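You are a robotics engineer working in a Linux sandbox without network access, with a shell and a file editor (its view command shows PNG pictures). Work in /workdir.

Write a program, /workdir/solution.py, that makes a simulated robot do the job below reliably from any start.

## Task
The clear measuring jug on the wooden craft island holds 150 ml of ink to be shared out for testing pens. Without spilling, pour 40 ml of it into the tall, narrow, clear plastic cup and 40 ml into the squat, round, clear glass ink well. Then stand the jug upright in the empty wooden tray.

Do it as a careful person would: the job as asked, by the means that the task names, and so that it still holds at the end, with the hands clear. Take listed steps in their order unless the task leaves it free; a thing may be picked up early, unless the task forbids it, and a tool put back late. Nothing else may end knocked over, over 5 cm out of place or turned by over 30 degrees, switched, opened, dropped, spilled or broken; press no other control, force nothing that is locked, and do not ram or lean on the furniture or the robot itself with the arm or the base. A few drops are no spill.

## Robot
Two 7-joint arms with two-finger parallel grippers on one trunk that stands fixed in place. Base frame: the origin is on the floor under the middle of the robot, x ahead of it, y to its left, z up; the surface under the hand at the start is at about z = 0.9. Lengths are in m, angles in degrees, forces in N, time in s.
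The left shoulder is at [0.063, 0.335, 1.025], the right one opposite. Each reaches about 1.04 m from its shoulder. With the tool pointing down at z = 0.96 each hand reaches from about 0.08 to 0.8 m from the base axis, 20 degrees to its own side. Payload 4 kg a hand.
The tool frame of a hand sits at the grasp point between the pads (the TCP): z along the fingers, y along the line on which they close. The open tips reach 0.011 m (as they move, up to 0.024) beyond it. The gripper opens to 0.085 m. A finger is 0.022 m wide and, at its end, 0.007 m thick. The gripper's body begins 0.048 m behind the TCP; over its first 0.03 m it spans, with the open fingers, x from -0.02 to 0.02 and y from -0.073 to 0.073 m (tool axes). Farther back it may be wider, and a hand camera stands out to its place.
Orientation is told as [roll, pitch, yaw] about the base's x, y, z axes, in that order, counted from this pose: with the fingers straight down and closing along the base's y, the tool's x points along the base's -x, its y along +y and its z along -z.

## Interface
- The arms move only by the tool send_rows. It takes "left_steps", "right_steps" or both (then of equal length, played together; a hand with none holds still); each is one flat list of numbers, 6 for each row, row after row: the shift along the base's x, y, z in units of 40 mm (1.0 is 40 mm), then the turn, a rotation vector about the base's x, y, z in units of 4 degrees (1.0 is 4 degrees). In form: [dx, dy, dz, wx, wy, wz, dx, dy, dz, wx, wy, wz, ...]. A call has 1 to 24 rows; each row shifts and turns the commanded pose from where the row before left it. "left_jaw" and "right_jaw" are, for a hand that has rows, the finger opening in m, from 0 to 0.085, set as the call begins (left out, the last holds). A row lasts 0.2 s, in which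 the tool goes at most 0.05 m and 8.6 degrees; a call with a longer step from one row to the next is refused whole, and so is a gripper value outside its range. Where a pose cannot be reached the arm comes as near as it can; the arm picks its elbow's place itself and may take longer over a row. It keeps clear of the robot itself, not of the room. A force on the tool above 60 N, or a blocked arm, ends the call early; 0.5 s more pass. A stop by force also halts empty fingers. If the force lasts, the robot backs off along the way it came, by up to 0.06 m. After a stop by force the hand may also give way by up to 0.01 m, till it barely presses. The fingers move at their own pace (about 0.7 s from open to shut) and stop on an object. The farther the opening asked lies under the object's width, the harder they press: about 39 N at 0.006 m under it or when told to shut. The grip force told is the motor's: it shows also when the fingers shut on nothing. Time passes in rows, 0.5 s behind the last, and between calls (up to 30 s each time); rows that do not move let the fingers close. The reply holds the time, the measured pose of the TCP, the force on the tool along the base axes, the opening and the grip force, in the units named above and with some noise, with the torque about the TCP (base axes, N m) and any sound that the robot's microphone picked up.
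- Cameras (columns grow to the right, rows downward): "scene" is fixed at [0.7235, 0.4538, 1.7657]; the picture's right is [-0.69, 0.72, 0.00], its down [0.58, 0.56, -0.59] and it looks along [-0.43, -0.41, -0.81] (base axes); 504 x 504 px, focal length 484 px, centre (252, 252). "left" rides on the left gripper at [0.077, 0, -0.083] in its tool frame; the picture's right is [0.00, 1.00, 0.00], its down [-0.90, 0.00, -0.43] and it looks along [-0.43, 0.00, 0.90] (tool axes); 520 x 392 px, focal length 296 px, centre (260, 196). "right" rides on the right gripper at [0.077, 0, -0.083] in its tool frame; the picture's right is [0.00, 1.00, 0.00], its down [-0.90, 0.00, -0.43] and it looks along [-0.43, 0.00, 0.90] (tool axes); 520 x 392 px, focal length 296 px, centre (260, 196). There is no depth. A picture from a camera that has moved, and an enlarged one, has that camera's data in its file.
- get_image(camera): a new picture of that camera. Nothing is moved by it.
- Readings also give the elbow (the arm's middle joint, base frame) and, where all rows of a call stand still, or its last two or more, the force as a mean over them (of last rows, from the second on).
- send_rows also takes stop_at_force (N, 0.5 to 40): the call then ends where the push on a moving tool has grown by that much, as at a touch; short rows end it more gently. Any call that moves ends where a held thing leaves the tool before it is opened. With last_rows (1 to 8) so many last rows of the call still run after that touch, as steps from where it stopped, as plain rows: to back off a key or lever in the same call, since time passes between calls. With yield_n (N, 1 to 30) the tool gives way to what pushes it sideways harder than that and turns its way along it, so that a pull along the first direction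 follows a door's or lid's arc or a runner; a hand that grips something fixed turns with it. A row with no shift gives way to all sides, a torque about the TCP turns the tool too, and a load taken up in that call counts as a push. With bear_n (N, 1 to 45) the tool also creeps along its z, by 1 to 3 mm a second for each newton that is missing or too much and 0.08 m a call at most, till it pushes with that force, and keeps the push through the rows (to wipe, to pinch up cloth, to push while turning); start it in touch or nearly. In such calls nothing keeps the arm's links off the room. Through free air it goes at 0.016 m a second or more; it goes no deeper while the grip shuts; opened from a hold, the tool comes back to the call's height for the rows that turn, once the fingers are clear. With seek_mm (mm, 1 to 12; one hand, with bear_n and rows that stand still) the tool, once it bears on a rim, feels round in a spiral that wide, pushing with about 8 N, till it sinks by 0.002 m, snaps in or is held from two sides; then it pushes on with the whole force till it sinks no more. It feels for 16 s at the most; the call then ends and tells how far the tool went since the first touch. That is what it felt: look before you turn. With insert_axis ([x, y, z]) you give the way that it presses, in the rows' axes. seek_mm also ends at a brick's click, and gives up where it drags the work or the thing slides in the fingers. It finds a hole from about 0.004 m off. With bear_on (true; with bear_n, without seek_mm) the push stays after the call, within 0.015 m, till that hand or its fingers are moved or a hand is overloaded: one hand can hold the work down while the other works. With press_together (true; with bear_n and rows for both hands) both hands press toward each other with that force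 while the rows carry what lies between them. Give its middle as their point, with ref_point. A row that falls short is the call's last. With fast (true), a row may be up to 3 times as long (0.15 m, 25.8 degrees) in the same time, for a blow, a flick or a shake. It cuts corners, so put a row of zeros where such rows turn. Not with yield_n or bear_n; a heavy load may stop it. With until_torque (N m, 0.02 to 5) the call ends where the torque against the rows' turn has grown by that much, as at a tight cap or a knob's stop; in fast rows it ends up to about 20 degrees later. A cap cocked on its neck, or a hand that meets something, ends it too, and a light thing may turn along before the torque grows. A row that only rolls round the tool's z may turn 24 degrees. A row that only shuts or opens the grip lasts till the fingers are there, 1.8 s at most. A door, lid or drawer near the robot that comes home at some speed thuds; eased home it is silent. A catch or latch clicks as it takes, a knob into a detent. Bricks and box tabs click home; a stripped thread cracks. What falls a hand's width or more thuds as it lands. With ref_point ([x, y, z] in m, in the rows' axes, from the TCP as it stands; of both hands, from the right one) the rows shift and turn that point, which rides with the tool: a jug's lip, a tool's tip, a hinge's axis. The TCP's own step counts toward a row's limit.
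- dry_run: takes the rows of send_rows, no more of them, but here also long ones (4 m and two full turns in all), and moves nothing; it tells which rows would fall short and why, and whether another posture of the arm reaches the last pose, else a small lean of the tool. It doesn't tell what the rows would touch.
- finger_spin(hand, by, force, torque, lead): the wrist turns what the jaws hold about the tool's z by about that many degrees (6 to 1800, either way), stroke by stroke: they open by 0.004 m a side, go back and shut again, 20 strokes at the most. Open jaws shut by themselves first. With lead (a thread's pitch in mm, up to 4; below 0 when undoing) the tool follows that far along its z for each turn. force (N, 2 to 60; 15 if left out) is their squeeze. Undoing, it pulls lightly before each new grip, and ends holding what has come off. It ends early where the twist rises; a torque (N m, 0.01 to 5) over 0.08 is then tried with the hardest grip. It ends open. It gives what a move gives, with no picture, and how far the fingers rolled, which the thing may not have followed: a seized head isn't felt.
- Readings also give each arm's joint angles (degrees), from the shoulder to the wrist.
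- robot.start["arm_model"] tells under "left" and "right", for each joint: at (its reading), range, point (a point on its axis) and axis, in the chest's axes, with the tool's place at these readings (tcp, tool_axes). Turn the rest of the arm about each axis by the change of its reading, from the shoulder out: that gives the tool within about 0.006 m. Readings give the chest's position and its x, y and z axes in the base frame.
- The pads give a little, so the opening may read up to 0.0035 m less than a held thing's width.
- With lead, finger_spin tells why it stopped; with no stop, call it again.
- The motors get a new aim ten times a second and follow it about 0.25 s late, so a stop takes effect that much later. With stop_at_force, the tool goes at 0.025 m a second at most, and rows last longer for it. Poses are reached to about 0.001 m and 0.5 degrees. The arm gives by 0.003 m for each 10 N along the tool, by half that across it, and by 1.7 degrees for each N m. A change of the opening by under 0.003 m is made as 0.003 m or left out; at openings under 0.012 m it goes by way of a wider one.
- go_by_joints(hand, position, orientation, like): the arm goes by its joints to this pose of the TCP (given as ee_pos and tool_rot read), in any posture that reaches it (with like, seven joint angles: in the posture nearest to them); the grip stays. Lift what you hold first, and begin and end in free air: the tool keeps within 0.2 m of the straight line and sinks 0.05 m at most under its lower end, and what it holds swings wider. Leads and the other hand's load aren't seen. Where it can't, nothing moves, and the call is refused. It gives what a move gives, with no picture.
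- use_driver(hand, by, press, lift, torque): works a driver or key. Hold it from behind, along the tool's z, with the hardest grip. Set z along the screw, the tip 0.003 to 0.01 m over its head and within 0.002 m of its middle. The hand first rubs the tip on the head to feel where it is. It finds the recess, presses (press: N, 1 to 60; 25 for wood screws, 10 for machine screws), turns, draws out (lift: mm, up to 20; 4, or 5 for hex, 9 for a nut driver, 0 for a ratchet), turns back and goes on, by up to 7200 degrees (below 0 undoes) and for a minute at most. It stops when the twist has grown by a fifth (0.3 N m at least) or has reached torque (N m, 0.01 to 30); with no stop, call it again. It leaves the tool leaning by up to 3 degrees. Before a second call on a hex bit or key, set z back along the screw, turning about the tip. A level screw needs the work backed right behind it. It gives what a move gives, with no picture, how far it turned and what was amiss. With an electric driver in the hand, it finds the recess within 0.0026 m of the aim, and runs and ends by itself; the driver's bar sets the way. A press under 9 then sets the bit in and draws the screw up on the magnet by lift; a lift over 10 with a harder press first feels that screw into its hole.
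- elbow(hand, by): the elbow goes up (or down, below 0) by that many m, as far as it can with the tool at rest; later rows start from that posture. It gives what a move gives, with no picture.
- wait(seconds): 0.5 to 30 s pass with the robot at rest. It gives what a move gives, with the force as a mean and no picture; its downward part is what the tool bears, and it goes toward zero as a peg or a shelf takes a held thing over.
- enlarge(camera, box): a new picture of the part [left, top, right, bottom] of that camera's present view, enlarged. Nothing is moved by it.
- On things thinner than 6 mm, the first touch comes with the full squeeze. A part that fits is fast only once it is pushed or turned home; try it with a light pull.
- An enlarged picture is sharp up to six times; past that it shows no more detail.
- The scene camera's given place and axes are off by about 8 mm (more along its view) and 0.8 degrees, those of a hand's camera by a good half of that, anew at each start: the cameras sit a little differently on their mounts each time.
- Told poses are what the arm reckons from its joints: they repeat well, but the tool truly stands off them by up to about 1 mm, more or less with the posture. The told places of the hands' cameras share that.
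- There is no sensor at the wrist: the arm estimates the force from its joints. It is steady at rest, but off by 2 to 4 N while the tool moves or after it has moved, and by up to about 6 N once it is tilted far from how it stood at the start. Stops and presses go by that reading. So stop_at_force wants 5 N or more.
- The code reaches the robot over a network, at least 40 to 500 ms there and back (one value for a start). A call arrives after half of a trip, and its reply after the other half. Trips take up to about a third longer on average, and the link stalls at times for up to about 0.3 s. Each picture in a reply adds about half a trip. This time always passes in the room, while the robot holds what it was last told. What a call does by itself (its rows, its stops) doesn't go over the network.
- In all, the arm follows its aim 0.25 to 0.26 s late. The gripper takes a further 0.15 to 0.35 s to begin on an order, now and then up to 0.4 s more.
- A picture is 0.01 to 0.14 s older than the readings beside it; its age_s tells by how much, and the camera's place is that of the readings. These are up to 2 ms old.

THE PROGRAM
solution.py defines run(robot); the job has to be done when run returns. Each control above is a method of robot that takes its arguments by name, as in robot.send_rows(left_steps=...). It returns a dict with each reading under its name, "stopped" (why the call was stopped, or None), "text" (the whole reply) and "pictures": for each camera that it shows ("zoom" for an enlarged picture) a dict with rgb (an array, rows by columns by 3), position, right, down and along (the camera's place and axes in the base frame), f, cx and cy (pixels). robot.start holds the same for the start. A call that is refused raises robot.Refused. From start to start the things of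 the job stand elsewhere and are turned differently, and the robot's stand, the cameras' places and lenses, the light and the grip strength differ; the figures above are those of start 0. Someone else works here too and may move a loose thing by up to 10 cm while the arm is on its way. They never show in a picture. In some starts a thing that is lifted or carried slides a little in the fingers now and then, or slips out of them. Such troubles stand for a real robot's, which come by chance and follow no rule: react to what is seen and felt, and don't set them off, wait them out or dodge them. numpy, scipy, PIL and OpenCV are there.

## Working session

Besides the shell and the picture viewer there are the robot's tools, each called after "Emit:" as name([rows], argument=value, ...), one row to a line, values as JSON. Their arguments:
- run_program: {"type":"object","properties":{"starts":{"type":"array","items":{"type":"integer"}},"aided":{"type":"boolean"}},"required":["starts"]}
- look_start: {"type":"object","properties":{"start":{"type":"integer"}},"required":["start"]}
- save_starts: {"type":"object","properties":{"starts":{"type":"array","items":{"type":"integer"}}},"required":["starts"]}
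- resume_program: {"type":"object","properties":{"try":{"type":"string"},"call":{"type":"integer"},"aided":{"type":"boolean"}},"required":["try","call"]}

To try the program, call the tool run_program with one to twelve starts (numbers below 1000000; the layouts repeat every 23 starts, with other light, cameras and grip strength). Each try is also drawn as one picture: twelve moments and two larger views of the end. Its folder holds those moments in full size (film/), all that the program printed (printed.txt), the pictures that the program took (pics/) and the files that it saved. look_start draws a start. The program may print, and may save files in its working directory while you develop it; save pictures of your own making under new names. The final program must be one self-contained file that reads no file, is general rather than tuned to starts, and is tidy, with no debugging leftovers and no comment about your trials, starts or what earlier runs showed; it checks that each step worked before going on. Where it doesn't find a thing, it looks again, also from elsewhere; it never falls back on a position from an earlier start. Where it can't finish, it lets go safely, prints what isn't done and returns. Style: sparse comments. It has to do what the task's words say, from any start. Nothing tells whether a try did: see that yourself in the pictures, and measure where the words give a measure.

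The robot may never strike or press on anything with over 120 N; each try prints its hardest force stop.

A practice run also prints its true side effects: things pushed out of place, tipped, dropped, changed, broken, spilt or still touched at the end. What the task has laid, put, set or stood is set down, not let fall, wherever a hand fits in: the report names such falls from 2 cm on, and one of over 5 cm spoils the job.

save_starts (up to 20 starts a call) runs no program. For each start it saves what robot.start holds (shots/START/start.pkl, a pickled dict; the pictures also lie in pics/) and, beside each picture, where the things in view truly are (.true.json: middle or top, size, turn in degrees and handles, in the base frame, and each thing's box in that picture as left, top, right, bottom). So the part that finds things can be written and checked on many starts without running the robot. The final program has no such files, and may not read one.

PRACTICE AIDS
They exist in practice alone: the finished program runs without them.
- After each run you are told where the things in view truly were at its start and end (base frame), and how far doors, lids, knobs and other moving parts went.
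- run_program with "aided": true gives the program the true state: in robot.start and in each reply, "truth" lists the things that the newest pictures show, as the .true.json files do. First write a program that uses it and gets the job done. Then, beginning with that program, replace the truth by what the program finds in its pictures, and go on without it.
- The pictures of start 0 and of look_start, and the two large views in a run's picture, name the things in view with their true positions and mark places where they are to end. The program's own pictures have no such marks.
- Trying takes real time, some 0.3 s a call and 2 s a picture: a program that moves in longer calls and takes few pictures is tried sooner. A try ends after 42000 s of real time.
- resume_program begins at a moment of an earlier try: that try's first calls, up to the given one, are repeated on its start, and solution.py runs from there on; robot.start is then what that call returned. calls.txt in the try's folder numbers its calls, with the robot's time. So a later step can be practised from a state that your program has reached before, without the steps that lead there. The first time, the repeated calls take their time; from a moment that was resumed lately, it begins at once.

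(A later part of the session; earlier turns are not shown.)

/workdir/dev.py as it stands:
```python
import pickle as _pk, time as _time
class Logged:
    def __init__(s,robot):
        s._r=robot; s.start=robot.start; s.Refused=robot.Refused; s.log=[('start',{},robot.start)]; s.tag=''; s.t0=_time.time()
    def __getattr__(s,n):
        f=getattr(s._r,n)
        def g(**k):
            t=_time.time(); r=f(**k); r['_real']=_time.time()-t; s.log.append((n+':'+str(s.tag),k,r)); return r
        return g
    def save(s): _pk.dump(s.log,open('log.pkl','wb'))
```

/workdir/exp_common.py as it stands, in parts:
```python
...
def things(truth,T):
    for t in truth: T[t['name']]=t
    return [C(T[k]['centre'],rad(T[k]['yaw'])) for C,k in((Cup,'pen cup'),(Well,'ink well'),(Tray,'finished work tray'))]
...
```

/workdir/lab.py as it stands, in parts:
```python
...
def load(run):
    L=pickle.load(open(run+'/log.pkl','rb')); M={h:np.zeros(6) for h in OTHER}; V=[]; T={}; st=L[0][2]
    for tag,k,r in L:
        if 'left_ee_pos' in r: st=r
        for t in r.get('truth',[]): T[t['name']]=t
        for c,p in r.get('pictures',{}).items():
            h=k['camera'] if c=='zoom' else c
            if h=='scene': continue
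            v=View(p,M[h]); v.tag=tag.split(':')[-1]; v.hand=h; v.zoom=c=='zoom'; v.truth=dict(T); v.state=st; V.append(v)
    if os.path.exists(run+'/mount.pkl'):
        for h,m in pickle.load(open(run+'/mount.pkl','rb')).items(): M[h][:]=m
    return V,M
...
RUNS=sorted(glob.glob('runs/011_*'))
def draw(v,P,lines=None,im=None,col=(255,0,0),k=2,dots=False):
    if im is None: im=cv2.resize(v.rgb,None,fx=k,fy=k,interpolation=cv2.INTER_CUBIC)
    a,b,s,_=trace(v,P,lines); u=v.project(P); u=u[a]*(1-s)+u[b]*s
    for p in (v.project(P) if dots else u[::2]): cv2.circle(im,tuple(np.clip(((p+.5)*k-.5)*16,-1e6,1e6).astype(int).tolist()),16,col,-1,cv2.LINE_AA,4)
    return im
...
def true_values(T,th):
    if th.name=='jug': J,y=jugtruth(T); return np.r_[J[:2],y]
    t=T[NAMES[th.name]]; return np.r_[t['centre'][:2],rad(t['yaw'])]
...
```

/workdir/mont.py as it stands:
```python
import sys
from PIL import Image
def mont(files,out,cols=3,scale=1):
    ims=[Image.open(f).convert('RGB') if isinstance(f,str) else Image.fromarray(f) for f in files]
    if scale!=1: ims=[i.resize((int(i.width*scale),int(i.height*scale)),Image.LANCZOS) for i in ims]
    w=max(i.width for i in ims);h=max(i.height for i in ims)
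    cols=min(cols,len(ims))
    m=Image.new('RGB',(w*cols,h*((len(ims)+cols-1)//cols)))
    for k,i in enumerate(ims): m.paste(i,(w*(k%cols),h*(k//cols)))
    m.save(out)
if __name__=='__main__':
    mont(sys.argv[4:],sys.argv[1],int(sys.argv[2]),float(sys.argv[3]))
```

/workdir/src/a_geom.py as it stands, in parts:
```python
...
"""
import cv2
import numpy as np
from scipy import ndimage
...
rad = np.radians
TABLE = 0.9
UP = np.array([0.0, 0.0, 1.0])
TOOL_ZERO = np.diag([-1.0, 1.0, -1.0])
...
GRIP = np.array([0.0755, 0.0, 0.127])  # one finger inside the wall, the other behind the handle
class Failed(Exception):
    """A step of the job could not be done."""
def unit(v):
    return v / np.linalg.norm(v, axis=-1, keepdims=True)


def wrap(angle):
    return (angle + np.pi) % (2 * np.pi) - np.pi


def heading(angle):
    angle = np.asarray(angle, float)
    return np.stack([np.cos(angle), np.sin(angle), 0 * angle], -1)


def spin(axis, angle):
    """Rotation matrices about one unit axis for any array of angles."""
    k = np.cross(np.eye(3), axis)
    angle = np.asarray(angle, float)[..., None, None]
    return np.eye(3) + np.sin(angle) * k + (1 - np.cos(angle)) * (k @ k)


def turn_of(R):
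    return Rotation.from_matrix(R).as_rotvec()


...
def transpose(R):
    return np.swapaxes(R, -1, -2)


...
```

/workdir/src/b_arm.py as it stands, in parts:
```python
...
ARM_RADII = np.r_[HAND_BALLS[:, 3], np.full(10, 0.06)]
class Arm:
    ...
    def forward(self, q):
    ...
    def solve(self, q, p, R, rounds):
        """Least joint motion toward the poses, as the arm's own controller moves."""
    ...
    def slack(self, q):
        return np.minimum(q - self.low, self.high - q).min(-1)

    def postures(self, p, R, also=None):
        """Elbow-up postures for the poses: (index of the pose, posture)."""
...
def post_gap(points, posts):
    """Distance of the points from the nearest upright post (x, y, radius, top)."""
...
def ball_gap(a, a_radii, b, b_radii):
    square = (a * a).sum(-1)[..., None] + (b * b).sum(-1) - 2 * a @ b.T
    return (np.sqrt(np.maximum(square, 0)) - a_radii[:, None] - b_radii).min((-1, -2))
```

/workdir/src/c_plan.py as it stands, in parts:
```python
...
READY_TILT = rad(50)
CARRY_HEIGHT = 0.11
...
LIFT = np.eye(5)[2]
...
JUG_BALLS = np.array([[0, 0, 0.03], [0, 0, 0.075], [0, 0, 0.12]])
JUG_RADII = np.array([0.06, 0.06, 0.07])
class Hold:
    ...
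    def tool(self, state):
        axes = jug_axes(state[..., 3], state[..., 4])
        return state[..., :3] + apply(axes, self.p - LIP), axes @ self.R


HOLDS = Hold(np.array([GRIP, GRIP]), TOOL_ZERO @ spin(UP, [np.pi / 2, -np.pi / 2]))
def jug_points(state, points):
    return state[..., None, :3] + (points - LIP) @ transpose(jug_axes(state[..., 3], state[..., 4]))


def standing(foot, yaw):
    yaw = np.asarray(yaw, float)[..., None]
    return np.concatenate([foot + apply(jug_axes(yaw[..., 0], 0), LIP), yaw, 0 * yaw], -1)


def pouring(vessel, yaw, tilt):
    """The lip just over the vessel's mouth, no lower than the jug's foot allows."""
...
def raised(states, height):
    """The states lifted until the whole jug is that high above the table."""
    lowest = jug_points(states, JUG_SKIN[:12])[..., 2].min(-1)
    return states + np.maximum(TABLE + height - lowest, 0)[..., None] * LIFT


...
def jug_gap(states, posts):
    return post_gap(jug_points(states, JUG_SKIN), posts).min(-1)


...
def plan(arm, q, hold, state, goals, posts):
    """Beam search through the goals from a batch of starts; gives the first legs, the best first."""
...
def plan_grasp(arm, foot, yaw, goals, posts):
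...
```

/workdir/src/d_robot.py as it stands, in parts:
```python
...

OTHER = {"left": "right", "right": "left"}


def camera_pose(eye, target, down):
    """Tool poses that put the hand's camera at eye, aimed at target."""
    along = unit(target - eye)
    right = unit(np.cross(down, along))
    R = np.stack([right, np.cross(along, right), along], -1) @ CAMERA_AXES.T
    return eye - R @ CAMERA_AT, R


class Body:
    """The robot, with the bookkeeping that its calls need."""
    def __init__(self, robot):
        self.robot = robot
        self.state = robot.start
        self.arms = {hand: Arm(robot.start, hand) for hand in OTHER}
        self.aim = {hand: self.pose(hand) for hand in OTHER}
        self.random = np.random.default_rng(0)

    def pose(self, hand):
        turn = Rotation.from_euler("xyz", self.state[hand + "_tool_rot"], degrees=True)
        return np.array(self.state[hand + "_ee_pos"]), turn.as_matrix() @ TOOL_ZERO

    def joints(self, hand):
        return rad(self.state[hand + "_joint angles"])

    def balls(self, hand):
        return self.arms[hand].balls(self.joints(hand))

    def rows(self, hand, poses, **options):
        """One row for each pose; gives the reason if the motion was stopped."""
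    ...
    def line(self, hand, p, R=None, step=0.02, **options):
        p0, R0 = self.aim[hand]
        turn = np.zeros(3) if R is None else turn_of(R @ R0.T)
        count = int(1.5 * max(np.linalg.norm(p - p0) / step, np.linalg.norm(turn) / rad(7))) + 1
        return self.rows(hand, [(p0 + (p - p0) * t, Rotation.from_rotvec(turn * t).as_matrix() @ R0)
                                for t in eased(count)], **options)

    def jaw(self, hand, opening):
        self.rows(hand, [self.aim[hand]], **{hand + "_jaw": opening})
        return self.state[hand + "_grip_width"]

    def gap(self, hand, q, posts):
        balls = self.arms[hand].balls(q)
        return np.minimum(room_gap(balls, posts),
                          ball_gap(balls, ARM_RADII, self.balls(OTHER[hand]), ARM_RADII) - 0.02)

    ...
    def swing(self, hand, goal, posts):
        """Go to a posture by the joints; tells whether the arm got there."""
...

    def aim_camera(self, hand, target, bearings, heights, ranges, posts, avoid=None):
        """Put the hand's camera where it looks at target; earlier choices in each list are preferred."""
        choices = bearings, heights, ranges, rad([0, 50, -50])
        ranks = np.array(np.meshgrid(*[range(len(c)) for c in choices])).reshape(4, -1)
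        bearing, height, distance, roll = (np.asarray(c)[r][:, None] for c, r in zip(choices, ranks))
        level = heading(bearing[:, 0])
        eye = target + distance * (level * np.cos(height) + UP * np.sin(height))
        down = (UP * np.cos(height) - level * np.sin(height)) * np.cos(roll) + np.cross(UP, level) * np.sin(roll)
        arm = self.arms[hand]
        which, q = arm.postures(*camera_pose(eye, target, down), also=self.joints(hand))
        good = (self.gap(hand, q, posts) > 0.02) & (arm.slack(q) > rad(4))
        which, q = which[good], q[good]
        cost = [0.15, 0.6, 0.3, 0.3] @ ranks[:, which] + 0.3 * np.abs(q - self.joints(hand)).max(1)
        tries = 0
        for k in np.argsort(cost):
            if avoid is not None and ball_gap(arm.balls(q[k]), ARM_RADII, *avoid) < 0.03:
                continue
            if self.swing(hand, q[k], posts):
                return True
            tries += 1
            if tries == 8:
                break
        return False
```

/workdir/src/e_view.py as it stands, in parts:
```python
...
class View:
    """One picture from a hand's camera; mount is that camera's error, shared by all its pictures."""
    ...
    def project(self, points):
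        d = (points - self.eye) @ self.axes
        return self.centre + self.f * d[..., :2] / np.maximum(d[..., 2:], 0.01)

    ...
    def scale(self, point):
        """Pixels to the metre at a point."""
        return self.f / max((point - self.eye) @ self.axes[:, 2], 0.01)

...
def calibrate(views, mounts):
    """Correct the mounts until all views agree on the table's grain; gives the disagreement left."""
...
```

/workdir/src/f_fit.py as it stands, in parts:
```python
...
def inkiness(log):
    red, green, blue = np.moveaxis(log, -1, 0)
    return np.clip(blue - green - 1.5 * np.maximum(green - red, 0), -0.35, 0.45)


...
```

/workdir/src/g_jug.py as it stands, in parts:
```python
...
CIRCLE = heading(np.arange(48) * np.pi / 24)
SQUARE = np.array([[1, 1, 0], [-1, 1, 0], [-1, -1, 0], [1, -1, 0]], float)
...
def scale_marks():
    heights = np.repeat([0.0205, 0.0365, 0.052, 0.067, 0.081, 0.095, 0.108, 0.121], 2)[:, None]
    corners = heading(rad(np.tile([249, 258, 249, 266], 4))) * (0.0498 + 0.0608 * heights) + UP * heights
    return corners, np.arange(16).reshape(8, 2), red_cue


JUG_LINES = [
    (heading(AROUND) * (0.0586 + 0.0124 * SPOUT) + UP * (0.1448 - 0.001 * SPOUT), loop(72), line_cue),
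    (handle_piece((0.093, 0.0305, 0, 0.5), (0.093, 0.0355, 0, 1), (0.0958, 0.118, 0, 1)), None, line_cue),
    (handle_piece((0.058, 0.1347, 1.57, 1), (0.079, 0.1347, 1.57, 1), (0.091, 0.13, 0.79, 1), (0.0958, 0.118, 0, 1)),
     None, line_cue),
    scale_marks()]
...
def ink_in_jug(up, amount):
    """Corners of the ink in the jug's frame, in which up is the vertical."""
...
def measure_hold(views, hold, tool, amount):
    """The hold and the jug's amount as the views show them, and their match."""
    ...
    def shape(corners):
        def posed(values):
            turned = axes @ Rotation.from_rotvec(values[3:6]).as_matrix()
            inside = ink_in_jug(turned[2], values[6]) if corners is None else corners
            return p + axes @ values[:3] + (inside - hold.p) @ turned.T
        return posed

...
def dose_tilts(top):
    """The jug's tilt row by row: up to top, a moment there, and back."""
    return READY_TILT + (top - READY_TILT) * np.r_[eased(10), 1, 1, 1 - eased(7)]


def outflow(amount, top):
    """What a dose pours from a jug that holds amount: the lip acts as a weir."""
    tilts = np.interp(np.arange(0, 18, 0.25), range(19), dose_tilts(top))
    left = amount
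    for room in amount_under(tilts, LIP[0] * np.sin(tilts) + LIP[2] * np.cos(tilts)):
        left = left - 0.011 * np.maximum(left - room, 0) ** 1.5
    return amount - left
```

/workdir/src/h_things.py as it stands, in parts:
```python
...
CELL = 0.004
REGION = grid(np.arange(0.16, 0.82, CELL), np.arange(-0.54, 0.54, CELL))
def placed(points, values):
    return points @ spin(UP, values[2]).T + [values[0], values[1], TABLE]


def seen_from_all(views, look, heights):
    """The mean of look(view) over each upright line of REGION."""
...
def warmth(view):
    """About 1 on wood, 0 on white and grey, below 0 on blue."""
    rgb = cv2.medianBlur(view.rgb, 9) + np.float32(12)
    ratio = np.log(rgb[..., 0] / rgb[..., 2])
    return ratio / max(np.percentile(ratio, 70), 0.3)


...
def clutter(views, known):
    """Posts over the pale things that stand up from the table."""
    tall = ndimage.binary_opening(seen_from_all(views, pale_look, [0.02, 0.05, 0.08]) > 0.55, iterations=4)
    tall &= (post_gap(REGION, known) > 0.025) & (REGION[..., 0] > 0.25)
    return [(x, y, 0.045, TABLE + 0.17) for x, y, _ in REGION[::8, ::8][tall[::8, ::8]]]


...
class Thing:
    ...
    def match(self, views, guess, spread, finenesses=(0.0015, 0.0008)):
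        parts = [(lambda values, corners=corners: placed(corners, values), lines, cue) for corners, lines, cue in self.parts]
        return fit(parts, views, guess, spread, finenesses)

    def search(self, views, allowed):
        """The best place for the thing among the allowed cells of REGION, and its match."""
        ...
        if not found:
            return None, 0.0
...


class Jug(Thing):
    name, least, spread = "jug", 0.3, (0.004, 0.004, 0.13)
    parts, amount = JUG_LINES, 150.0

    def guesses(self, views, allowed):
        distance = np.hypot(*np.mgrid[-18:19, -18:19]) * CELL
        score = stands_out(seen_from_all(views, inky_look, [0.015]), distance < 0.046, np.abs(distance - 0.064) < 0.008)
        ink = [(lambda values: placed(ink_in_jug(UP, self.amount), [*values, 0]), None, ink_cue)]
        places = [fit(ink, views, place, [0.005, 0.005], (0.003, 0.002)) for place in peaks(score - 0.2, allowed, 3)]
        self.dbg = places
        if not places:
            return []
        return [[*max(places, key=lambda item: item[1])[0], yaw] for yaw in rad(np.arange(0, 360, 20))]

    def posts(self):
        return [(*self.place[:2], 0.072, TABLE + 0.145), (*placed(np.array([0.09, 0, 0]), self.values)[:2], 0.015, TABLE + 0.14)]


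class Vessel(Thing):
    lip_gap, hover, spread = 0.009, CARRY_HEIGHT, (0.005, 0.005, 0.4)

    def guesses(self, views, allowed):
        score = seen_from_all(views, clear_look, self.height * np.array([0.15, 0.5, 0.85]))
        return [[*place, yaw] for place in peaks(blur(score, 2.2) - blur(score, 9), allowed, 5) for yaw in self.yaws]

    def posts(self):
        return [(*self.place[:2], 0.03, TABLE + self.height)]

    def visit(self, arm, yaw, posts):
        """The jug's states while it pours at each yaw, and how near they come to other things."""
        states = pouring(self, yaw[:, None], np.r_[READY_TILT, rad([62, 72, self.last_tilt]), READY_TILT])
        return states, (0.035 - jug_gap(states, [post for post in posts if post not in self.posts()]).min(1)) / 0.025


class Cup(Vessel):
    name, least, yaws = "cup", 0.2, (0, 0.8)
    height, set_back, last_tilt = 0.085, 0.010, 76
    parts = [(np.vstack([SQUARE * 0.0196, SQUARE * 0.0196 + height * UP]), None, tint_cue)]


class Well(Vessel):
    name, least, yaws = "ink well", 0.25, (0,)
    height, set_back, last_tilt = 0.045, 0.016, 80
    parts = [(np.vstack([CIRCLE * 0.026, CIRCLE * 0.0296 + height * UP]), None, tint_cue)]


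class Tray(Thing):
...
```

```bash
cd /workdir && cat > tmp/d11.py <<'EOF'
exec(open('lab.py').read())
Lr=JUG_LINES; R=[]
for run in RUNS:
    V,M=load(run); T=V[-1].truth; th=Jug(); th.parts=Lr[:3]; tv=true_values(T,th)
    Z=[v for v in V if v.zoom and (v.tag.endswith('measuring jug') or v.tag=='pre')]
    x,m=th.match(Z,tv,[.002,.002,.02],(.001,.0006))
    c=Lr[3][0]; rr=unit(c*[1,1,0])
    y,m2=fit([(lambda y:placed(c+y[0]*rr+UP*(y[1]+y[2]*(c[:,2:]-.07)),x),Lr[3][1],red_cue)],Z,[0,0,0],[.0015,.002,.02],(.0015,.0008))
    per=[]
    for v in Z:
        z,_=th.match([v],x,[.001,.001,.0001],(.001,.0006)); per.append(v.tag[:2]+v.hand[0]+str(((z-x)[:2]*1000).round(1)))
    print(run[-2:],(np.r_[(x-tv)[:2],0]@spin(UP,tv[2])*1000)[:2].round(1),round(np.degrees(tv[2])),y*1000,round(m2,2),*per); R.append(y*1000)
print(np.median(R,0))
EOF
python3 tmp/d11.py
```

```text
23 [-2.8  0. ] 126 [0.88  0.616 2.578] 0.18 s0l[-0.2 -0.3] s1r[ 0.2 -2.3] s1l[0.2 0. ] s2l[-1.1 -1.8] prl[-0.4  0.7]
24 [-2.5  0. ] -85 [-4.584 -8.983  8.111] 0.35 s1r[2.4 5.9] s1l[0. 0.] s2r[0. 0.] s2l[4.1 1. ] prl[-1.4 -1. ] lar[0. 0.]
25 [-1.1 -1.6] -84 [ 1.871 -0.133 -9.419] 0.3 s1r[-0.3 -4.7] s1l[ 0.5 -1.3] s2l[ 0.7 -1.5] prl[-0.1  0.3]
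26 [0.7 0.4] -137 [ 0.785  0.312 -0.228] 0.26 s0l[-0.2 -0.3] s1r[-0.2 -2.6] s1l[ 0.2 -1.3] s2l[-0.4 -0.4] prl[0.3 1.2]
27 [-0.4  0.2] -164 [2.235 0.614 6.188] 0.27 s0r[0. 0.] s0l[-0.4 -0. ] s1r[0.  1.1] s1l[ 0.3 -0.2] s2r[0. 0.] s2l[ 0.9 -0.8] prl[-0.4  1.1] lar[0. 0.]
28 [ 0.6 -1.1] 24 [1.352 0.846 5.167] 0.3 s1r[1.1 2.1] s1l[-0.1  0. ] s2r[0. 0.] s2l[ 0.3 -0.2] prl[-1.2  2.3] lar[0. 0.]
29 [0.4 0.8] 17 [1.376 0.287 7.238] 0.29 s0l[-0.3  0.1] s1r[ 0.5 -0.1] s1l[ 0.5 -0.4] s2l[0.1 0.5] prl[-0.4  0.9]
32 [-1.7  2.8] 179 [ 1.011 -0.222 -0.409] 0.31 s1r[-1.3 -1.9] s1l[-0.  -0.1] s2r[0. 0.] s2l[-1.2  0.2] prl[0.3 0.3] lar[0. 0.]
33 [-0.5 -0.1] -78 [ 1.404  0.545 -9.201] 0.23 s0l[-0.5  0. ] s1r[0.8 6.6] s1l[-0.5  2.8] s2r[-0. -0.] s2l[0.  0.2] prl[ 0.3 -0.3] lar[-0. -0.]
34 [-0.   0.2] -150 [1.393 0.392 0.517] 0.25 s0r[0. 0.] s0l[-0. -0.] s1r[-0.  0.] s1l[0. 0.] s2r[-0.3  0.4] s2l[-0.2 -0.2] prl[ 0.8 -0.2] lar[-0.1  0.3]
36 [-0.9  0.6] 13 [1.795 0.306 0.113] 0.29 s0r[0. 0.] s0l[ 0.1 -0.5] s1r[0.5 1. ] s1l[-0.  0.] s2r[0. 0.] s2l[-0.2  0.1] prl[0.3 0.8] lar[0. 0.]
41 [-1.5 -0.8] 149 [1.259 0.638 3.433] 0.23 s0l[-0.7  0.3] s1r[0.4 2.6] s1l[ 0.  -0.2] s2l[ 0. -0.] prl[-0.2  0.2]
[1.364 0.352 1.548]
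```

```bash
cd /workdir && python3 - <<'EOF'
s=open('src/g_jug.py').read()
s=s.replace("[0.0205, 0.0365, 0.052, 0.067, 0.081, 0.095, 0.108, 0.121]","[0.021, 0.037, 0.0524, 0.0674, 0.0815, 0.0954, 0.1086, 0.1215]").replace("(0.0498 + 0.0608 * heights)","(0.0512 + 0.0608 * heights)")
open('src/g_jug.py','w').write(s)

s=open('src/h_things.py').read()
s=s.replace("    parts, amount = JUG_LINES, 150.0\n","    parts = JUG_LINES + [(corners, None, tint_cue) for corners, _, _ in JUG_LINES[1:3]]\n    amount = 150.0\n")
s=s.replace("        self.dbg = places\n","")
s=s.replace('"jug", 0.3,','"jug", 0.1,')
s=s.replace('''    def posts(self):
        return [(*self.place[:2], 0.03, TABLE + self.height)]
''','''    def posts(self):
        return [(*self.place[:2], 0.03, TABLE + self.height)]

    def ink(self, values):
        """Corners of the ink in the vessel; values are x, y, yaw and the ink's depth."""
        return placed(np.vstack([self.section * (self.bore + self.taper * depth) + UP * (self.floor + depth)
                                 for depth in (0, values[3])]), values)

    def read(self, view):
        """The amount of ink in the vessel, the vessel's values and the match."""
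        parts, spread = [(self.ink, None, ink_cue)], np.array([0.0015, 0.0015, 0.04, 0.003])
        found = [fit(parts, [view], [*self.values, depth], spread, (0.002, 0.001), prior=0.005)
                 for depth in np.arange(0.003, self.height - 0.008, 0.006)]
        values, match = fit(parts, [view], max(found, key=lambda item: item[1])[0], spread / 3, (0.0008, 0.0005))
        depth = max(values[3], 0)
        return 1e6 * self.area * (self.bore + self.taper * depth / 2) ** 2 * depth, values[:3], match
''')
s=s.replace('''    height, set_back, last_tilt = 0.085, 0.010, 76
''','''    height, set_back, last_tilt = 0.085, 0.011, 76
    section, area, floor, bore, taper = SQUARE, 4, 0.003, 0.0175, 0
''')
s=s.replace('''    height, set_back, last_tilt = 0.045, 0.016, 80
''','''    height, set_back, last_tilt = 0.045, 0.016, 80
    section, area, floor, bore, taper = CIRCLE, np.pi, 0.0035, 0.023, 0.085
''')
s=s.replace('''    lip_gap, hover, spread = 0.009, CARRY_HEIGHT, (0.005, 0.005, 0.4)
''','''    lip_gap, hover, spread = 0.009, CARRY_HEIGHT, (0.005, 0.005, 0.4)
    amount = 0.0
''')
s+='''

class Spot(Thing):
    """A free place on the table where the jug can be put down and taken anew."""

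    name, hover = "free spot", 0.055

    def __init__(self, place):
        self.values = np.r_[place[:2], 0]

    def visit(self, arm, yaw, posts):
        states = standing(self.place, yaw)[:, None]
        return states, (0.035 - jug_gap(states, posts).min(1)) / 0.025
'''
open('src/h_things.py','w').write(s)

s=open('src/d_robot.py').read()
s=s.replace('''        self.random = np.random.default_rng(0)
''','''        self.loads = {}  # hand: the balls that cover what it holds, in the tool's frame
        self.random = np.random.default_rng(0)
''')
s=s.replace('''    def balls(self, hand):
        return self.arms[hand].balls(self.joints(hand))
''','''    def solid(self, hand, q=None):
        """Middles and radii of the balls that cover an arm and its load, now or in the given postures."""
        q = self.joints(hand) if q is None else q
        balls, radii = self.arms[hand].balls(q), ARM_RADII
        if hand in self.loads:
            p, R, _, _ = self.arms[hand].forward(q)
            balls = np.concatenate([balls, p[..., None, :] + self.loads[hand] @ transpose(R)], -2)
            radii = np.r_[radii, JUG_RADII]
        return balls.reshape(-1, 3), np.resize(radii, balls.size // 3)
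''')
s=s.replace("ball_gap(balls, ARM_RADII, self.balls(OTHER[hand]), ARM_RADII) - 0.02","ball_gap(balls, ARM_RADII, *self.solid(OTHER[hand])) - 0.02")
a=s.index('\n\n\n    def aim_camera')
s=s[:a]+'''
    def reach(self, hand, p, R, cost, posts, avoid):
        """Swing to the cheapest of the poses that can be reached clear of the posts and of avoid."""
        arm = self.arms[hand]
        which, q = arm.postures(p, R, also=self.joints(hand))
        good = (self.gap(hand, q, posts) > 0.02) & (arm.slack(q) > rad(4))
        order = np.argsort(cost[which] + 0.3 * np.abs(q - self.joints(hand)).max(1))
        free = (k for k in order[good[order]] if avoid is None or ball_gap(arm.balls(q[k]), ARM_RADII, *avoid) > 0.03)
        return any(self.swing(hand, q[k], posts) for k in islice(free, 10))

    def aim_camera(self, hand, target, bearings, heights, ranges, posts, avoid=None):
        """Put the hand's camera where it looks at target; earlier choices in each list are preferred."""
        choices = bearings, heights, ranges, rad([0, 50, -50])
        ranks = np.array(np.meshgrid(*[range(len(c)) for c in choices])).reshape(4, -1)
        bearing, height, distance, roll = (np.asarray(c)[r][:, None] for c, r in zip(choices, ranks))
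        level = heading(bearing[:, 0])
        eye = target + distance * (level * np.cos(height) + UP * np.sin(height))
        down = (UP * np.cos(height) - level * np.sin(height)) * np.cos(roll) + np.cross(UP, level) * np.sin(roll)
        return self.reach(hand, *camera_pose(eye, target, down), [0.12, 0.4, 0.3, 0.3] @ ranks, posts, avoid)

    def stow(self, hand, posts, avoid=None):
        """Hold the hand high, on its own side."""
        places = np.array([[0.33, 0.42, 1.3], [0.3, 0.55, 1.3], [0.2, 0.68, 1.3]]) * [1, SIDE[hand], 1]
        turns = TOOL_ZERO @ spin(UP, rad([0, 90, 180, 270]))
        return self.reach(hand, np.repeat(places, 4, 0), np.tile(turns, (3, 1, 1)), np.repeat([0, 0.2, 0.4], 4), posts, avoid)
'''
s=s.replace('''OTHER = {"left": "right", "right": "left"}
''','''OTHER = {"left": "right", "right": "left"}
SIDE = {"left": 1, "right": -1}
''')
open('src/d_robot.py','w').write(s)
s=open('src/a_geom.py').read()
s=s.replace("import cv2\n","from itertools import islice\n\nimport cv2\n")
open('src/a_geom.py','w').write(s)
EOF
cat > src/i_job.py <<'EOF'


# ---------------------------------------------------------------- the job

SHARE = 40.0
UNKNOWN = [(0.55, y, 0.27, TABLE + 0.17) for y in (-0.45, -0.15, 0.15, 0.45)]  # the table before it has been seen
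SURVEY = [(45, 62, 0.4, 0.06), (100, 48, 0.5, 0.04), (170, 58, 0.46, 0.12)]  # bearing, height, range, aim to the side


class Again(Exception):
    """Things are not as planned; the step is planned anew."""


class Job:
    def __init__(self, robot):
        self.robot, self.body = robot, Body(robot)
        self.mounts = {hand: np.zeros(6) for hand in OTHER}
        self.jug, self.cup, self.well, self.tray = self.things = Jug(), Cup(), Well(), Tray()
        self.goals = [self.cup, self.well, self.tray]
        self.clutter = UNKNOWN
        self.hand = self.hold = self.state = None  # who holds the jug, how, and where it is

    def posts(self, but=()):
        standing_things = [t for t in self.things if t.values is not None and t not in but and not (t is self.jug and self.hand)]
        return self.clutter + [post for thing in standing_things for post in thing.posts()]

    # ------------------------------------------------------------ looking

    def look(self, hand):
        return View(self.robot.get_image(camera=hand)["pictures"][hand], self.mounts[hand])

    def zoom(self, hand, view, point, reach):
        """The part of the hand's present view that lies within reach of a point, enlarged."""
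        size = np.array(view.rgb.shape[1::-1])
        half = np.clip(reach * view.scale(point) / size[1], 0.09, 0.5) * size
        middle = np.clip(view.project(point), half, size - half)
        reply = self.robot.enlarge(camera=hand, box=np.r_[middle - half, middle + half].astype(int).tolist())
        return View(reply["pictures"]["zoom"], self.mounts[hand])

    def survey(self):
        """Look the table over from several sides, true the cameras and find the things."""
        views = [View(self.robot.start["pictures"][hand], self.mounts[hand]) for hand in OTHER]
        for shift in (0, 25, -25):
            for bearing, height, distance, aside in SURVEY:
                for hand, side in SIDE.items():
                    if self.body.aim_camera(hand, np.array([0.45, side * aside, TABLE]),
                                            side * rad(bearing + shift + np.array([0, 10, -10, 20, -20])),
                                            rad([height, height + 6]), [distance, distance - 0.05], UNKNOWN):
                        views.append(self.look(hand))
            if calibrate(views, list(self.mounts.values())) < 0.001:
                break
        else:
            raise Failed("the cameras do not agree on the table")
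        self.bare = seen_from_all(views, lambda view: warmth(view) > 0.55, [0]) > 0.55
        missing = [thing for thing in (self.jug, self.tray, self.well, self.cup) if not self.pick_out(thing, views)]
        for thing in missing:
            self.find(thing)
        self.clutter = clutter(views, [post for thing in self.things for post in thing.posts()])

    def pick_out(self, thing, views, within=1.0):
        others = [post for t in self.goals + [self.cup, self.well] if t is not thing and t.values is not None for post in t.posts()]
        if thing is not self.jug and self.jug.values is not None and not self.hand:
            others += self.jug.posts()
        allowed = post_gap(REGION, [] if thing is self.jug else others) > 0.01
        if thing.values is not None:
            allowed &= np.linalg.norm(REGION - thing.place, axis=2) < within
        values, match = thing.search(views, allowed)
        self.note("search", thing, values, match)
        if match > thing.least:
            thing.values = values
        return match > thing.least

    def find(self, thing):
        """Look for a thing from new sides: first near where it was, then all over the table."""
        hands = [hand for hand in OTHER if hand != self.hand]
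        near = thing.values is not None
        for attempt in range(4):
            views, target = [], thing.place if near and attempt < 2 else np.array([0.45, 0, TABLE])
            for k, bearing in enumerate((60, 115, 180, 20)):
                hand = hands[k % len(hands)]
                bearings = SIDE[hand] * rad(bearing + 17 * attempt + np.array([0, 15, -15, 30, -30]))
                if self.body.aim_camera(hand, target, bearings, rad([55, 65, 45]), [0.38 + 0.04 * attempt, 0.5],
                                        self.posts() + [(*target[:2], 0.2, TABLE + 0.15)]):
                    views.append(self.look(hand))
            if views and self.pick_out(thing, views, 0.17 if attempt == 0 else 1.0):
                return
        raise Failed(f"the {thing.name} was not found")

    def confirm(self, thing, views):
        """Refine a thing's place; if it is not there any more, find it and plan anew."""
        values, match = thing.match(views, thing.values, [0.002, 0.002, 0.04], (0.0012, 0.0006))
        self.note("confirm", thing, values, match)
        if match > thing.least:
            thing.values = values
            return
        before = thing.values
        self.retire()
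        self.find(thing)
        raise Again(f"the {thing.name} is now {np.linalg.norm(thing.values[:2] - before[:2]):.3f} m from where it was")

    def check_hold(self, views):
        """Measure how the jug sits in the fingers, and move the hand so that the jug is where it should be."""
        hold, amount, match = measure_hold(views, self.hold, self.body.pose(self.hand), self.jug.amount)
        self.note("hold", hold, amount, match)
        slid = np.linalg.norm(turn_of(hold.R @ self.hold.R.T)) > rad(1.2) or np.linalg.norm(hold.p - self.hold.p) > 0.002
        if slid:
            self.set_hold(hold)
            self.move([self.state])
        return slid

    def note(self, *args):
        pass

    # ------------------------------------------------------------ handling the jug

    def set_hold(self, hold):
        self.hold = hold
        self.body.loads[self.hand] = (JUG_BALLS - hold.p) @ hold.R

    def forget_hold(self):
        del self.body.loads[self.hand]
        self.hand = self.hold = self.state = None

    def jug_values(self):
        """The held jug's x, y and yaw, from the hand's measured pose."""
        p, R = self.body.pose(self.hand)
        axes = R @ self.hold.R.T
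        return np.r_[(p - axes @ self.hold.p)[:2], np.arctan2(-axes[0, 1], axes[1, 1])]

    def check_grip(self, stopped):
        """Raise Again if the jug has left the fingers, Failed if the arm was stopped."""
        hand = self.hand
        if self.body.state[hand + "_grip_width"] < 0.042 or "left the tool" in (stopped or ""):
            self.jug.values = self.jug_values()
            self.let_go()
            self.find(self.jug)
            raise Again("the jug slipped out of the fingers")
        if stopped:
            raise Failed(f"the {hand} arm was stopped: {stopped}")

    def move(self, states, step=0.012):
        """Take the jug to one state in a straight line, or through many, one to a row."""
        p, R = self.hold.tool(np.array(states))
        if len(states) == 1:
            self.check_grip(self.body.line(self.hand, p[0], R[0], step))
        else:
            self.check_grip(self.body.rows(self.hand, zip(p, R)))
        self.state = states[-1]

    def retire(self):
        """Lift the held jug clear of whatever stands on the table."""
        if self.hand and raised(self.state, CARRY_HEIGHT)[2] > self.state[2] + 0.005:
            self.move([raised(self.state, CARRY_HEIGHT)], 0.02)

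    def let_go(self):
        hand = self.hand
        self.forget_hold()
        self.body.jaw(hand, 0.075)
        self.body.line(hand, self.body.aim[hand][0] + 0.08 * UP)
        self.body.jaw(hand, 0.085)

    def make_way(self, hand, postures):
        """Get the other arm out of the way of the given postures."""
        other, sweep = OTHER[hand], self.body.solid(hand, postures)
        if ball_gap(*self.body.solid(other), *sweep) < 0.05 and not self.body.stow(other, self.posts(), sweep):
            raise Failed(f"the {other} arm could not make way")

    def legs(self, goals):
        """First legs toward the goals as (hand, leg), the best first."""
        posts = self.posts(but=[self.jug])
        if self.hand:
            arm, q = self.body.arms[self.hand], self.body.joints(self.hand)
            return [(self.hand, leg) for leg in plan(arm, q[None], self.hold[None], self.state[None], goals, posts)]
        return self.grasps(self.jug.place, self.jug.values[2], goals)

    def grasps(self, foot, yaw, goals):
        found = [(hand, leg) for hand, arm in self.body.arms.items()
                 for leg in plan_grasp(arm, foot, yaw, goals, self.posts(but=[self.jug]))]
        return sorted(found, key=lambda item: (-item[1].reach, item[1].cost))

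    def spots(self):
        """Bare places between the arms, the roomiest first."""
        room = np.minimum(post_gap(REGION, self.posts(but=[self.jug])), CELL * ndimage.distance_transform_edt(self.bare))
        inside = (REGION[..., 0] > 0.39) & (REGION[..., 0] < 0.6) & (np.abs(REGION[..., 1]) < 0.3) & (room > 0.08)
        score = np.where(inside, 1 + np.minimum(room, 0.11) - 0.2 * np.abs(REGION[..., 1]), 0)
        for _ in range(6):
            if score.max() > 0:
                place = REGION.reshape(-1, 3)[score.argmax()]
                score[np.linalg.norm(REGION - place, axis=2) < 0.06] = 0
                yield Spot(place)

    def next_leg(self):
        """The next carry: to the next goal or, if this grasp cannot get there, to a spot for a new grasp."""
        for hand, leg in self.legs(self.goals)[:1]:
            return self.goals[0], hand, leg
        best, merit = None, (0, 0)
        for spot in self.spots():
            tried = []
            for hand, leg in self.legs([spot]):
                if len(tried) < 5 and all(abs(wrap(leg.end[3] - yaw)) > 0.6 for yaw in tried):
                    tried.append(leg.end[3])
                    for _, onward in self.grasps(spot.place, leg.end[3], self.goals)[:1]:
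                        if (onward.reach, -onward.cost - leg.cost) > merit:
                            best, merit = (spot, hand, leg), (onward.reach, -onward.cost - leg.cost)
            if merit[0] == len(self.goals) and merit[1] > -2.5:
                break
        if best is None:
            raise Failed(f"no way to bring the jug to the {self.goals[0].name}")
        return best

    def grasp(self, hand, leg):
        body = self.body
        p, R = leg.hold.tool(leg.start)
        above = body.arms[hand].solve(leg.q[None], (p + 0.07 * UP)[None], R[None], 6)[0][0]
        self.make_way(hand, np.vstack([np.linspace(body.joints(hand), above, 8), leg.q]))
        if not body.swing(hand, above, self.posts()):
            body.stow(hand, self.posts())
            raise Again("the way to the jug was not free")
        view = self.look(hand)
        self.confirm(self.jug, [self.zoom(hand, view, placed(np.array([0.04, 0, 0.09]), self.jug.values), 0.065)])
        state = standing(self.jug.place, self.jug.values[2])
        p, R = leg.hold.tool(state)
        stopped = body.line(hand, p + 0.04 * UP, R) or body.line(hand, p, stop_at_force=10)
        self.hand, self.state = hand, state
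        self.set_hold(leg.hold)
        if stopped or not 0.045 < body.jaw(hand, 0) < 0.053:
            self.let_go()
            self.find(self.jug)
            raise Again("the fingers did not close on the handle")
        self.move([state + 0.025 * LIFT], 0.007)

    def carry(self, leg, hover):
        self.make_way(self.hand, leg.postures)
        for count in range(12, 90, 2):
            states = carry(self.body.arms[self.hand], self.hold[None], leg.start[None], leg.end[None], hover, leg.style[None], count)[0]
            p, R = self.hold.tool(np.vstack([leg.start, states]))
            if (np.linalg.norm(np.diff(p, axis=0), axis=1).max() < 0.035
                    and np.linalg.norm(turn_of(R[1:] @ transpose(R[:-1])), axis=1).max() < rad(8)):
                break
        self.move(states)

    def watch(self, leg):
        """Bring the free hand's camera to the side of where the leg ends; gives its view."""
        other, yaw = OTHER[self.hand], leg.end[3]
        target = jug_points(leg.end, np.array([[-0.04, 0, 0.1]]))[0] * [1, 1, 0] + (TABLE + 0.08) * UP
        sides = np.ravel([[angle, -angle] for angle in (90, 110, 70, 130, 52)])
        if not self.body.aim_camera(other, target, yaw + rad(sides), rad([28, 38, 48]), [0.28, 0.36], self.posts(),
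                                    self.body.solid(self.hand, leg.postures[15:])):
            return None
        return self.look(other)

    def hold_views(self, view):
        views = [self.look(self.hand)]
        if view is not None:
            views.append(self.zoom(OTHER[self.hand], view, jug_points(self.state, JUG_BALLS[1:2])[0], 0.1))
        return views

    def set_down(self, goal, leg):
        view = self.watch(leg)
        views = self.hold_views(view)
        if goal is self.tray:
            self.confirm(goal, views[:1] + [view] * (view is not None))
        self.check_hold(views)
        end = goal.visit(self.body.arms[self.hand], leg.end[3:4], [])[0][0, 0]
        self.move([end + 0.015 * LIFT])
        stopped = self.body.line(self.hand, *self.hold.tool(end - 0.012 * LIFT), step=0.004, stop_at_force=6)
        self.note("touch", stopped, self.body.pose(self.hand)[0] - self.hold.tool(end)[0])
        hand, self.jug.values = self.hand, self.jug_values()
        self.let_go()
        try:
            self.confirm(self.jug, [self.zoom(hand, self.look(hand), placed(np.array([0.04, 0, 0.09]), self.jug.values), 0.065)])
        except Again:
            pass

    # ------------------------------------------------------------ pouring

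    def fill(self, vessel, leg):
        other, yaw = OTHER[self.hand], leg.end[3]
        view = self.watch(leg)
        if view is None:
            raise Failed(f"no place to watch the {vessel.name} from")
        middle = vessel.place + 0.5 * vessel.height * UP
        self.confirm(vessel, [self.zoom(other, view, middle, 0.06)])
        self.move([pouring(vessel, yaw, READY_TILT) + 0.025 * LIFT], 0.02)
        self.check_hold(self.hold_views(view))
        self.move([pouring(vessel, yaw, READY_TILT)])
        self.confirm(vessel, [self.zoom(other, view, middle, 0.06)])
        doubt = True
        for _ in range(8):
            missing = SHARE - vessel.amount
            if missing < 2:
                return
            doubt |= self.check_hold(self.hold_views(view))
            wanted = missing * (0.55 if doubt else 0.8 if missing > 12 else 0.95)
            tops = rad(np.arange(58, 84, 0.05))
            top = tops[np.argmin([abs(outflow(self.jug.amount + self.bias, t) - wanted) for t in tops])]
            self.move(pouring(vessel, yaw, dose_tilts(top)))
            self.robot.wait(seconds=1)
            amount, values, match = vessel.read(self.zoom(other, view, middle, 0.06))
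            self.note("dose", vessel, top, wanted, amount, values, match)
            if match < 0.2:
                amount = vessel.amount
            amounts = self.jug.amount + self.bias + np.arange(-40, 40, 0.25)
            flows = np.array([outflow(a, top) for a in amounts])
            self.bias = amounts[np.argmin(np.abs(flows - max(amount - vessel.amount, 0.3)))] - self.jug.amount
            doubt = amount - vessel.amount < 3
            self.jug.amount -= amount - vessel.amount
            vessel.amount = amount
        raise Failed(f"the {vessel.name} holds {vessel.amount:.0f} ml")

    bias = -35.0

    # ------------------------------------------------------------ the whole

    def step(self):
        goal, hand, leg = self.next_leg()
        self.note("leg", goal, hand, leg)
        if not self.hand:
            self.grasp(hand, leg)
            return
        self.carry(leg, goal.hover)
        if isinstance(goal, Vessel):
            self.fill(goal, leg)
        else:
            self.set_down(goal, leg)
        if goal is self.goals[0]:
            self.goals.pop(0)

    def work(self):
        self.survey()
        for _ in range(24):
            try:
                self.step()
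            except Again as news:
                print(f"{news}; planning anew")
            if not self.goals:
                return
        raise Failed("too many setbacks")


def run(robot):
    Job(robot).work()
EOF
cat > devjob.py <<'EOF'
import os, traceback
NAMES={'jug':'measuring jug','cup':'pen cup','ink well':'ink well','tray':'finished work tray'}
def _tv(T,th):
    t=T.get(NAMES[th.name])
    if t is None: return None
    y=rad(t['yaw']); c=np.array(t['centre'])-(.0135*heading(y) if th.name=='jug' else 0); return np.r_[c[:2],y]
def _err(x,T,th):
    tv=_tv(T,th)
    if x is None or tv is None: return '-'
    d=x-tv; per={'jug':360,'cup':90,'ink well':1e-9,'tray':180}[th.name]
    return '%.0f,%.0f,%.0f'%(d[0]*1000,d[1]*1000,(np.degrees(d[2])+per/2)%per-per/2)
def true_hold(T,tool):
    t=T['measuring jug']; c=np.array(t['centre']); h=np.array(t['handles'][0]); return c,h,t['tilt']
class Dev(Job):
    def truth(s):
        T={}
        for e in s.robot.log:
            for t in e[2].get('truth',[]): T[t['name']]=t
        return T
    def note(s,kind,*a):
        T=s.truth(); t=s.body.state['time_s']; r=s.robot
        rec=dict(hand=s.hand,hold=None if s.hold is None else (s.hold.p,s.hold.R),state=s.state,amount=s.jug.amount,mounts={h:m.copy() for h,m in s.mounts.items()},
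                 values={th.name:th.values for th in s.things},bias=getattr(s,'bias',0))
        if kind in('search','confirm'): txt='%s %s m%.2f'%(a[0].name[-4:],_err(a[1],T,a[0]),a[2]); rec.update(name=a[0].name,x=a[1])
        elif kind=='hold':
            p,R=s.body.pose(s.hand); A=R@a[0].R.T; c=p+A@(np.array([.0135,0,.0725])-a[0].p); j=T.get('measuring jug')
            txt='p%s V%.0f m%.2f tilt %.1f'%(((a[0].p-GRIP)*1000).round().astype(int),a[1],a[2],np.degrees(np.arccos(A[2,2])))
            if j: txt+='/%d e%s'%(j['tilt'],((c-j['centre'])*1000).round().astype(int))
            rec.update(new=(a[0].p,a[0].R))
        elif kind=='dose': txt='%.2f want %.1f was %.1f now %.1f m%.2f b%.0f'%(np.degrees(a[1]),a[2],a[0].amount,a[3],a[5],s.bias); rec.update(name=a[0].name,top=a[1],was=a[0].amount,now=a[3])
        elif kind=='leg': txt='%s %s r%d c%.1f'%(a[0].name[-4:],a[1],a[2].reach,a[2].cost)
        else: txt=' '.join(str(x.round(4) if hasattr(x,'round') else x)[:50] for x in a)
        r.log.append(('note:'+kind,rec,{})); s.out.write('%.0f %s %s\n'%(t,kind,txt)); s.out.flush()
def run(robot):
    r=Logged(robot); n=int(os.getcwd().split('start')[-1]); 
    if 'vary' in globals(): vary(n)
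    j=Dev(r); j.out=open('notes.txt','w')
    try: j.work(); print('done',round(j.cup.amount,1),round(j.well.amount,1))
    except Exception: print(traceback.format_exc()[-600:])
    finally: print(j.body.state['time_s'],'real',round(_time.time()-r.t0)); r.save()
EOF
cat > tmp/d12.py <<'EOF'
exec(open('lab.py').read())
ims=[]
for r in ('77','123','31'):
    V,M=load('runs/010_start'+r); hv=[v for v in V if v.hand=='left' and v.tag=='calm'][0]; wv=V[-1]
    class R_: start=pickle.load(open('runs/010_start'+r+'/log.pkl','rb'))[0][2]
    b=Body(R_); b.state=hv.state; tool=b.pose('left'); H=max([HOLDS[0],HOLDS[1]],key=lambda h:(tool[1]@h.R.T)[2,0])
    for W in ([hv],[wv]):
        t=time.time(); h,a,m=measure_hold(W,H,tool,110); A=tool[1]@h.R.T; c=tool[0]+A@(np.array([.0135,0,.0725])-h.p); j=wv.truth['measuring jug']
        print(r,(h.p-GRIP)*1000,np.degrees(turn_of(h.R@H.R.T)),round(a),round(m,2),np.degrees(np.arccos(A[2,2])).round(1),j['tilt'],(c-j['centre'])*1000,round(time.time()-t,1))
        im=None
        for cc,l,_ in JUG_LINES+[(ink_in_jug(A[2],a),None,0)]: im=draw(W[0],tool[0]+(cc-h.p)@A.T,l,im,k=1,col=(0,255,0))
        ims.append(im)
    th=Well() if r=='123' else Cup(); th.values=true_values(wv.truth,th); z=[v for v in V if v.zoom and v.tag=='calm'][0]
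    x,m=th.match([z],th.values,[.003,.003,.05]); th.values=x; print('tint',m,th.read(z)); am,x,m=th.read(z)
    ims.append(draw(z,th.ink([*x,am/1e6/th.area/(th.bore+th.taper*.01)**2]),k=1,col=(0,255,0)))
mont(ims,'tmp/m.png',3)
EOF
python3 tmp/d12.py
```

```text
77 [1.021 2.095 1.457] [ 0.031 -0.265 -4.737] 107 0.13 49.8 53 [ 1.783 -9.55   2.436] 0.1
77 [-1.641  2.071  6.957] [-1.422  2.818 -0.168] 90 0.19 52.9 53 [1.342 2.705 1.172] 0.1
tint 0.27315890651630903 (np.float64(41.65904270088558), array([0.405, 0.111, 2.65 ]), np.float64(0.30237990146953664))
123 [-2.032 -1.401  2.267] [ 1.48  -1.554  1.11 ] 125 0.08 48.7 50 [-0.659  1.521  0.284] 0.1
123 [ 0.356  1.622 -2.09 ] [-0.668 -2.263 -0.141] 126 0.09 48.0 50 [-0.595 -4.801  1.38 ] 0.1
tint 0.30643725555297113 (np.float64(33.79299662370424), array([ 0.521,  0.134, -2.184]), np.float64(0.33189687706963716))
31 [-1.597 -3.049 -4.196] [ 0.542 -1.282  2.916] 109 0.11 48.9 52 [-8.07  -3.81   5.446] 0.1
31 [ 0.335 -0.746  2.918] [-0.856  1.808 -0.216] 94 0.18 52.0 52 [-0.014  1.219 -0.565] 0.1
tint 0.23974666320916715 (np.float64(54.33934349517688), array([0.409, 0.109, 2.681]), np.float64(0.2780921780304819))
```

View /workdir/tmp/m.png

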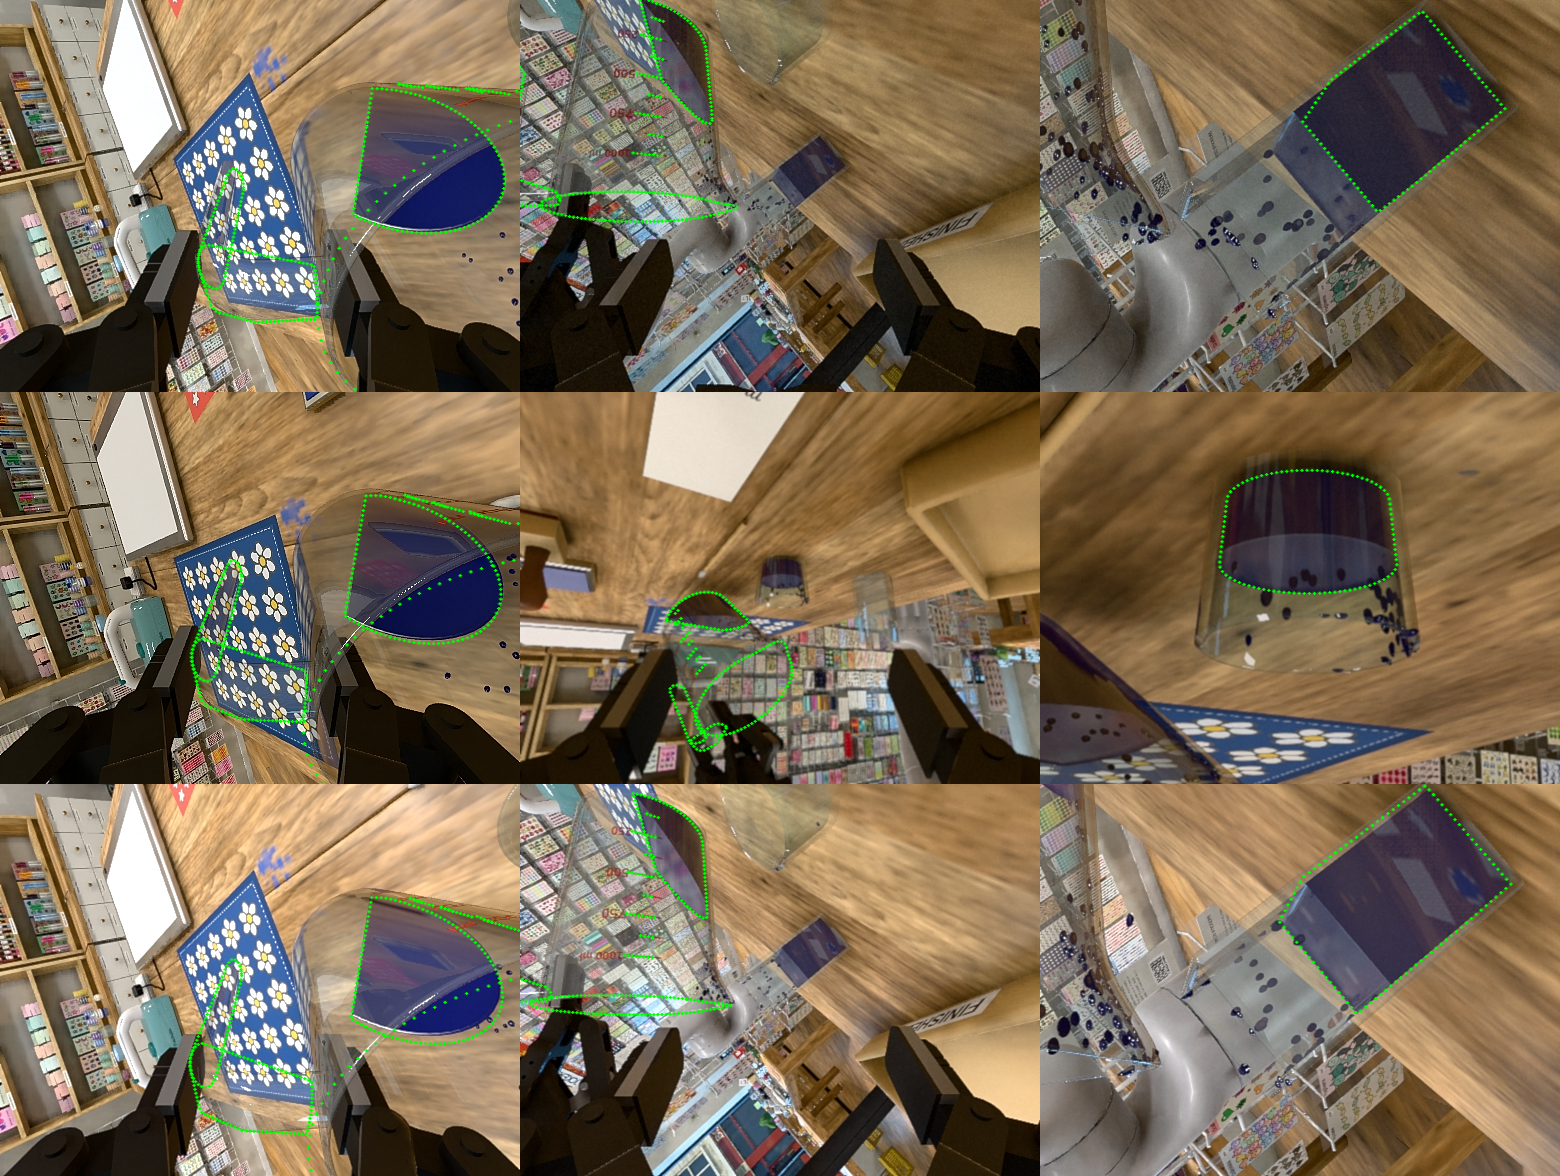

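```bash
cd /workdir
cat > build.sh <<'EOF'
#!/bin/bash
cd /workdir; cat src/*.py dev.py devjob.py "$@" > solution.py; python3 -c "import ast;ast.parse(open('solution.py').read())" && python3 -m pyflakes solution.py 2>/dev/null | head
EOF
chmod +x build.sh; cat > v1.py <<'EOF'
def vary(n):
    if n%2: HOLDS.p[:,2]=.118
EOF
sed -i 's/-0.35, 0.45)/-0.35, 0.3)/' src/f_fit.py; ./build.sh v1.py
```

```text
(no output)
```

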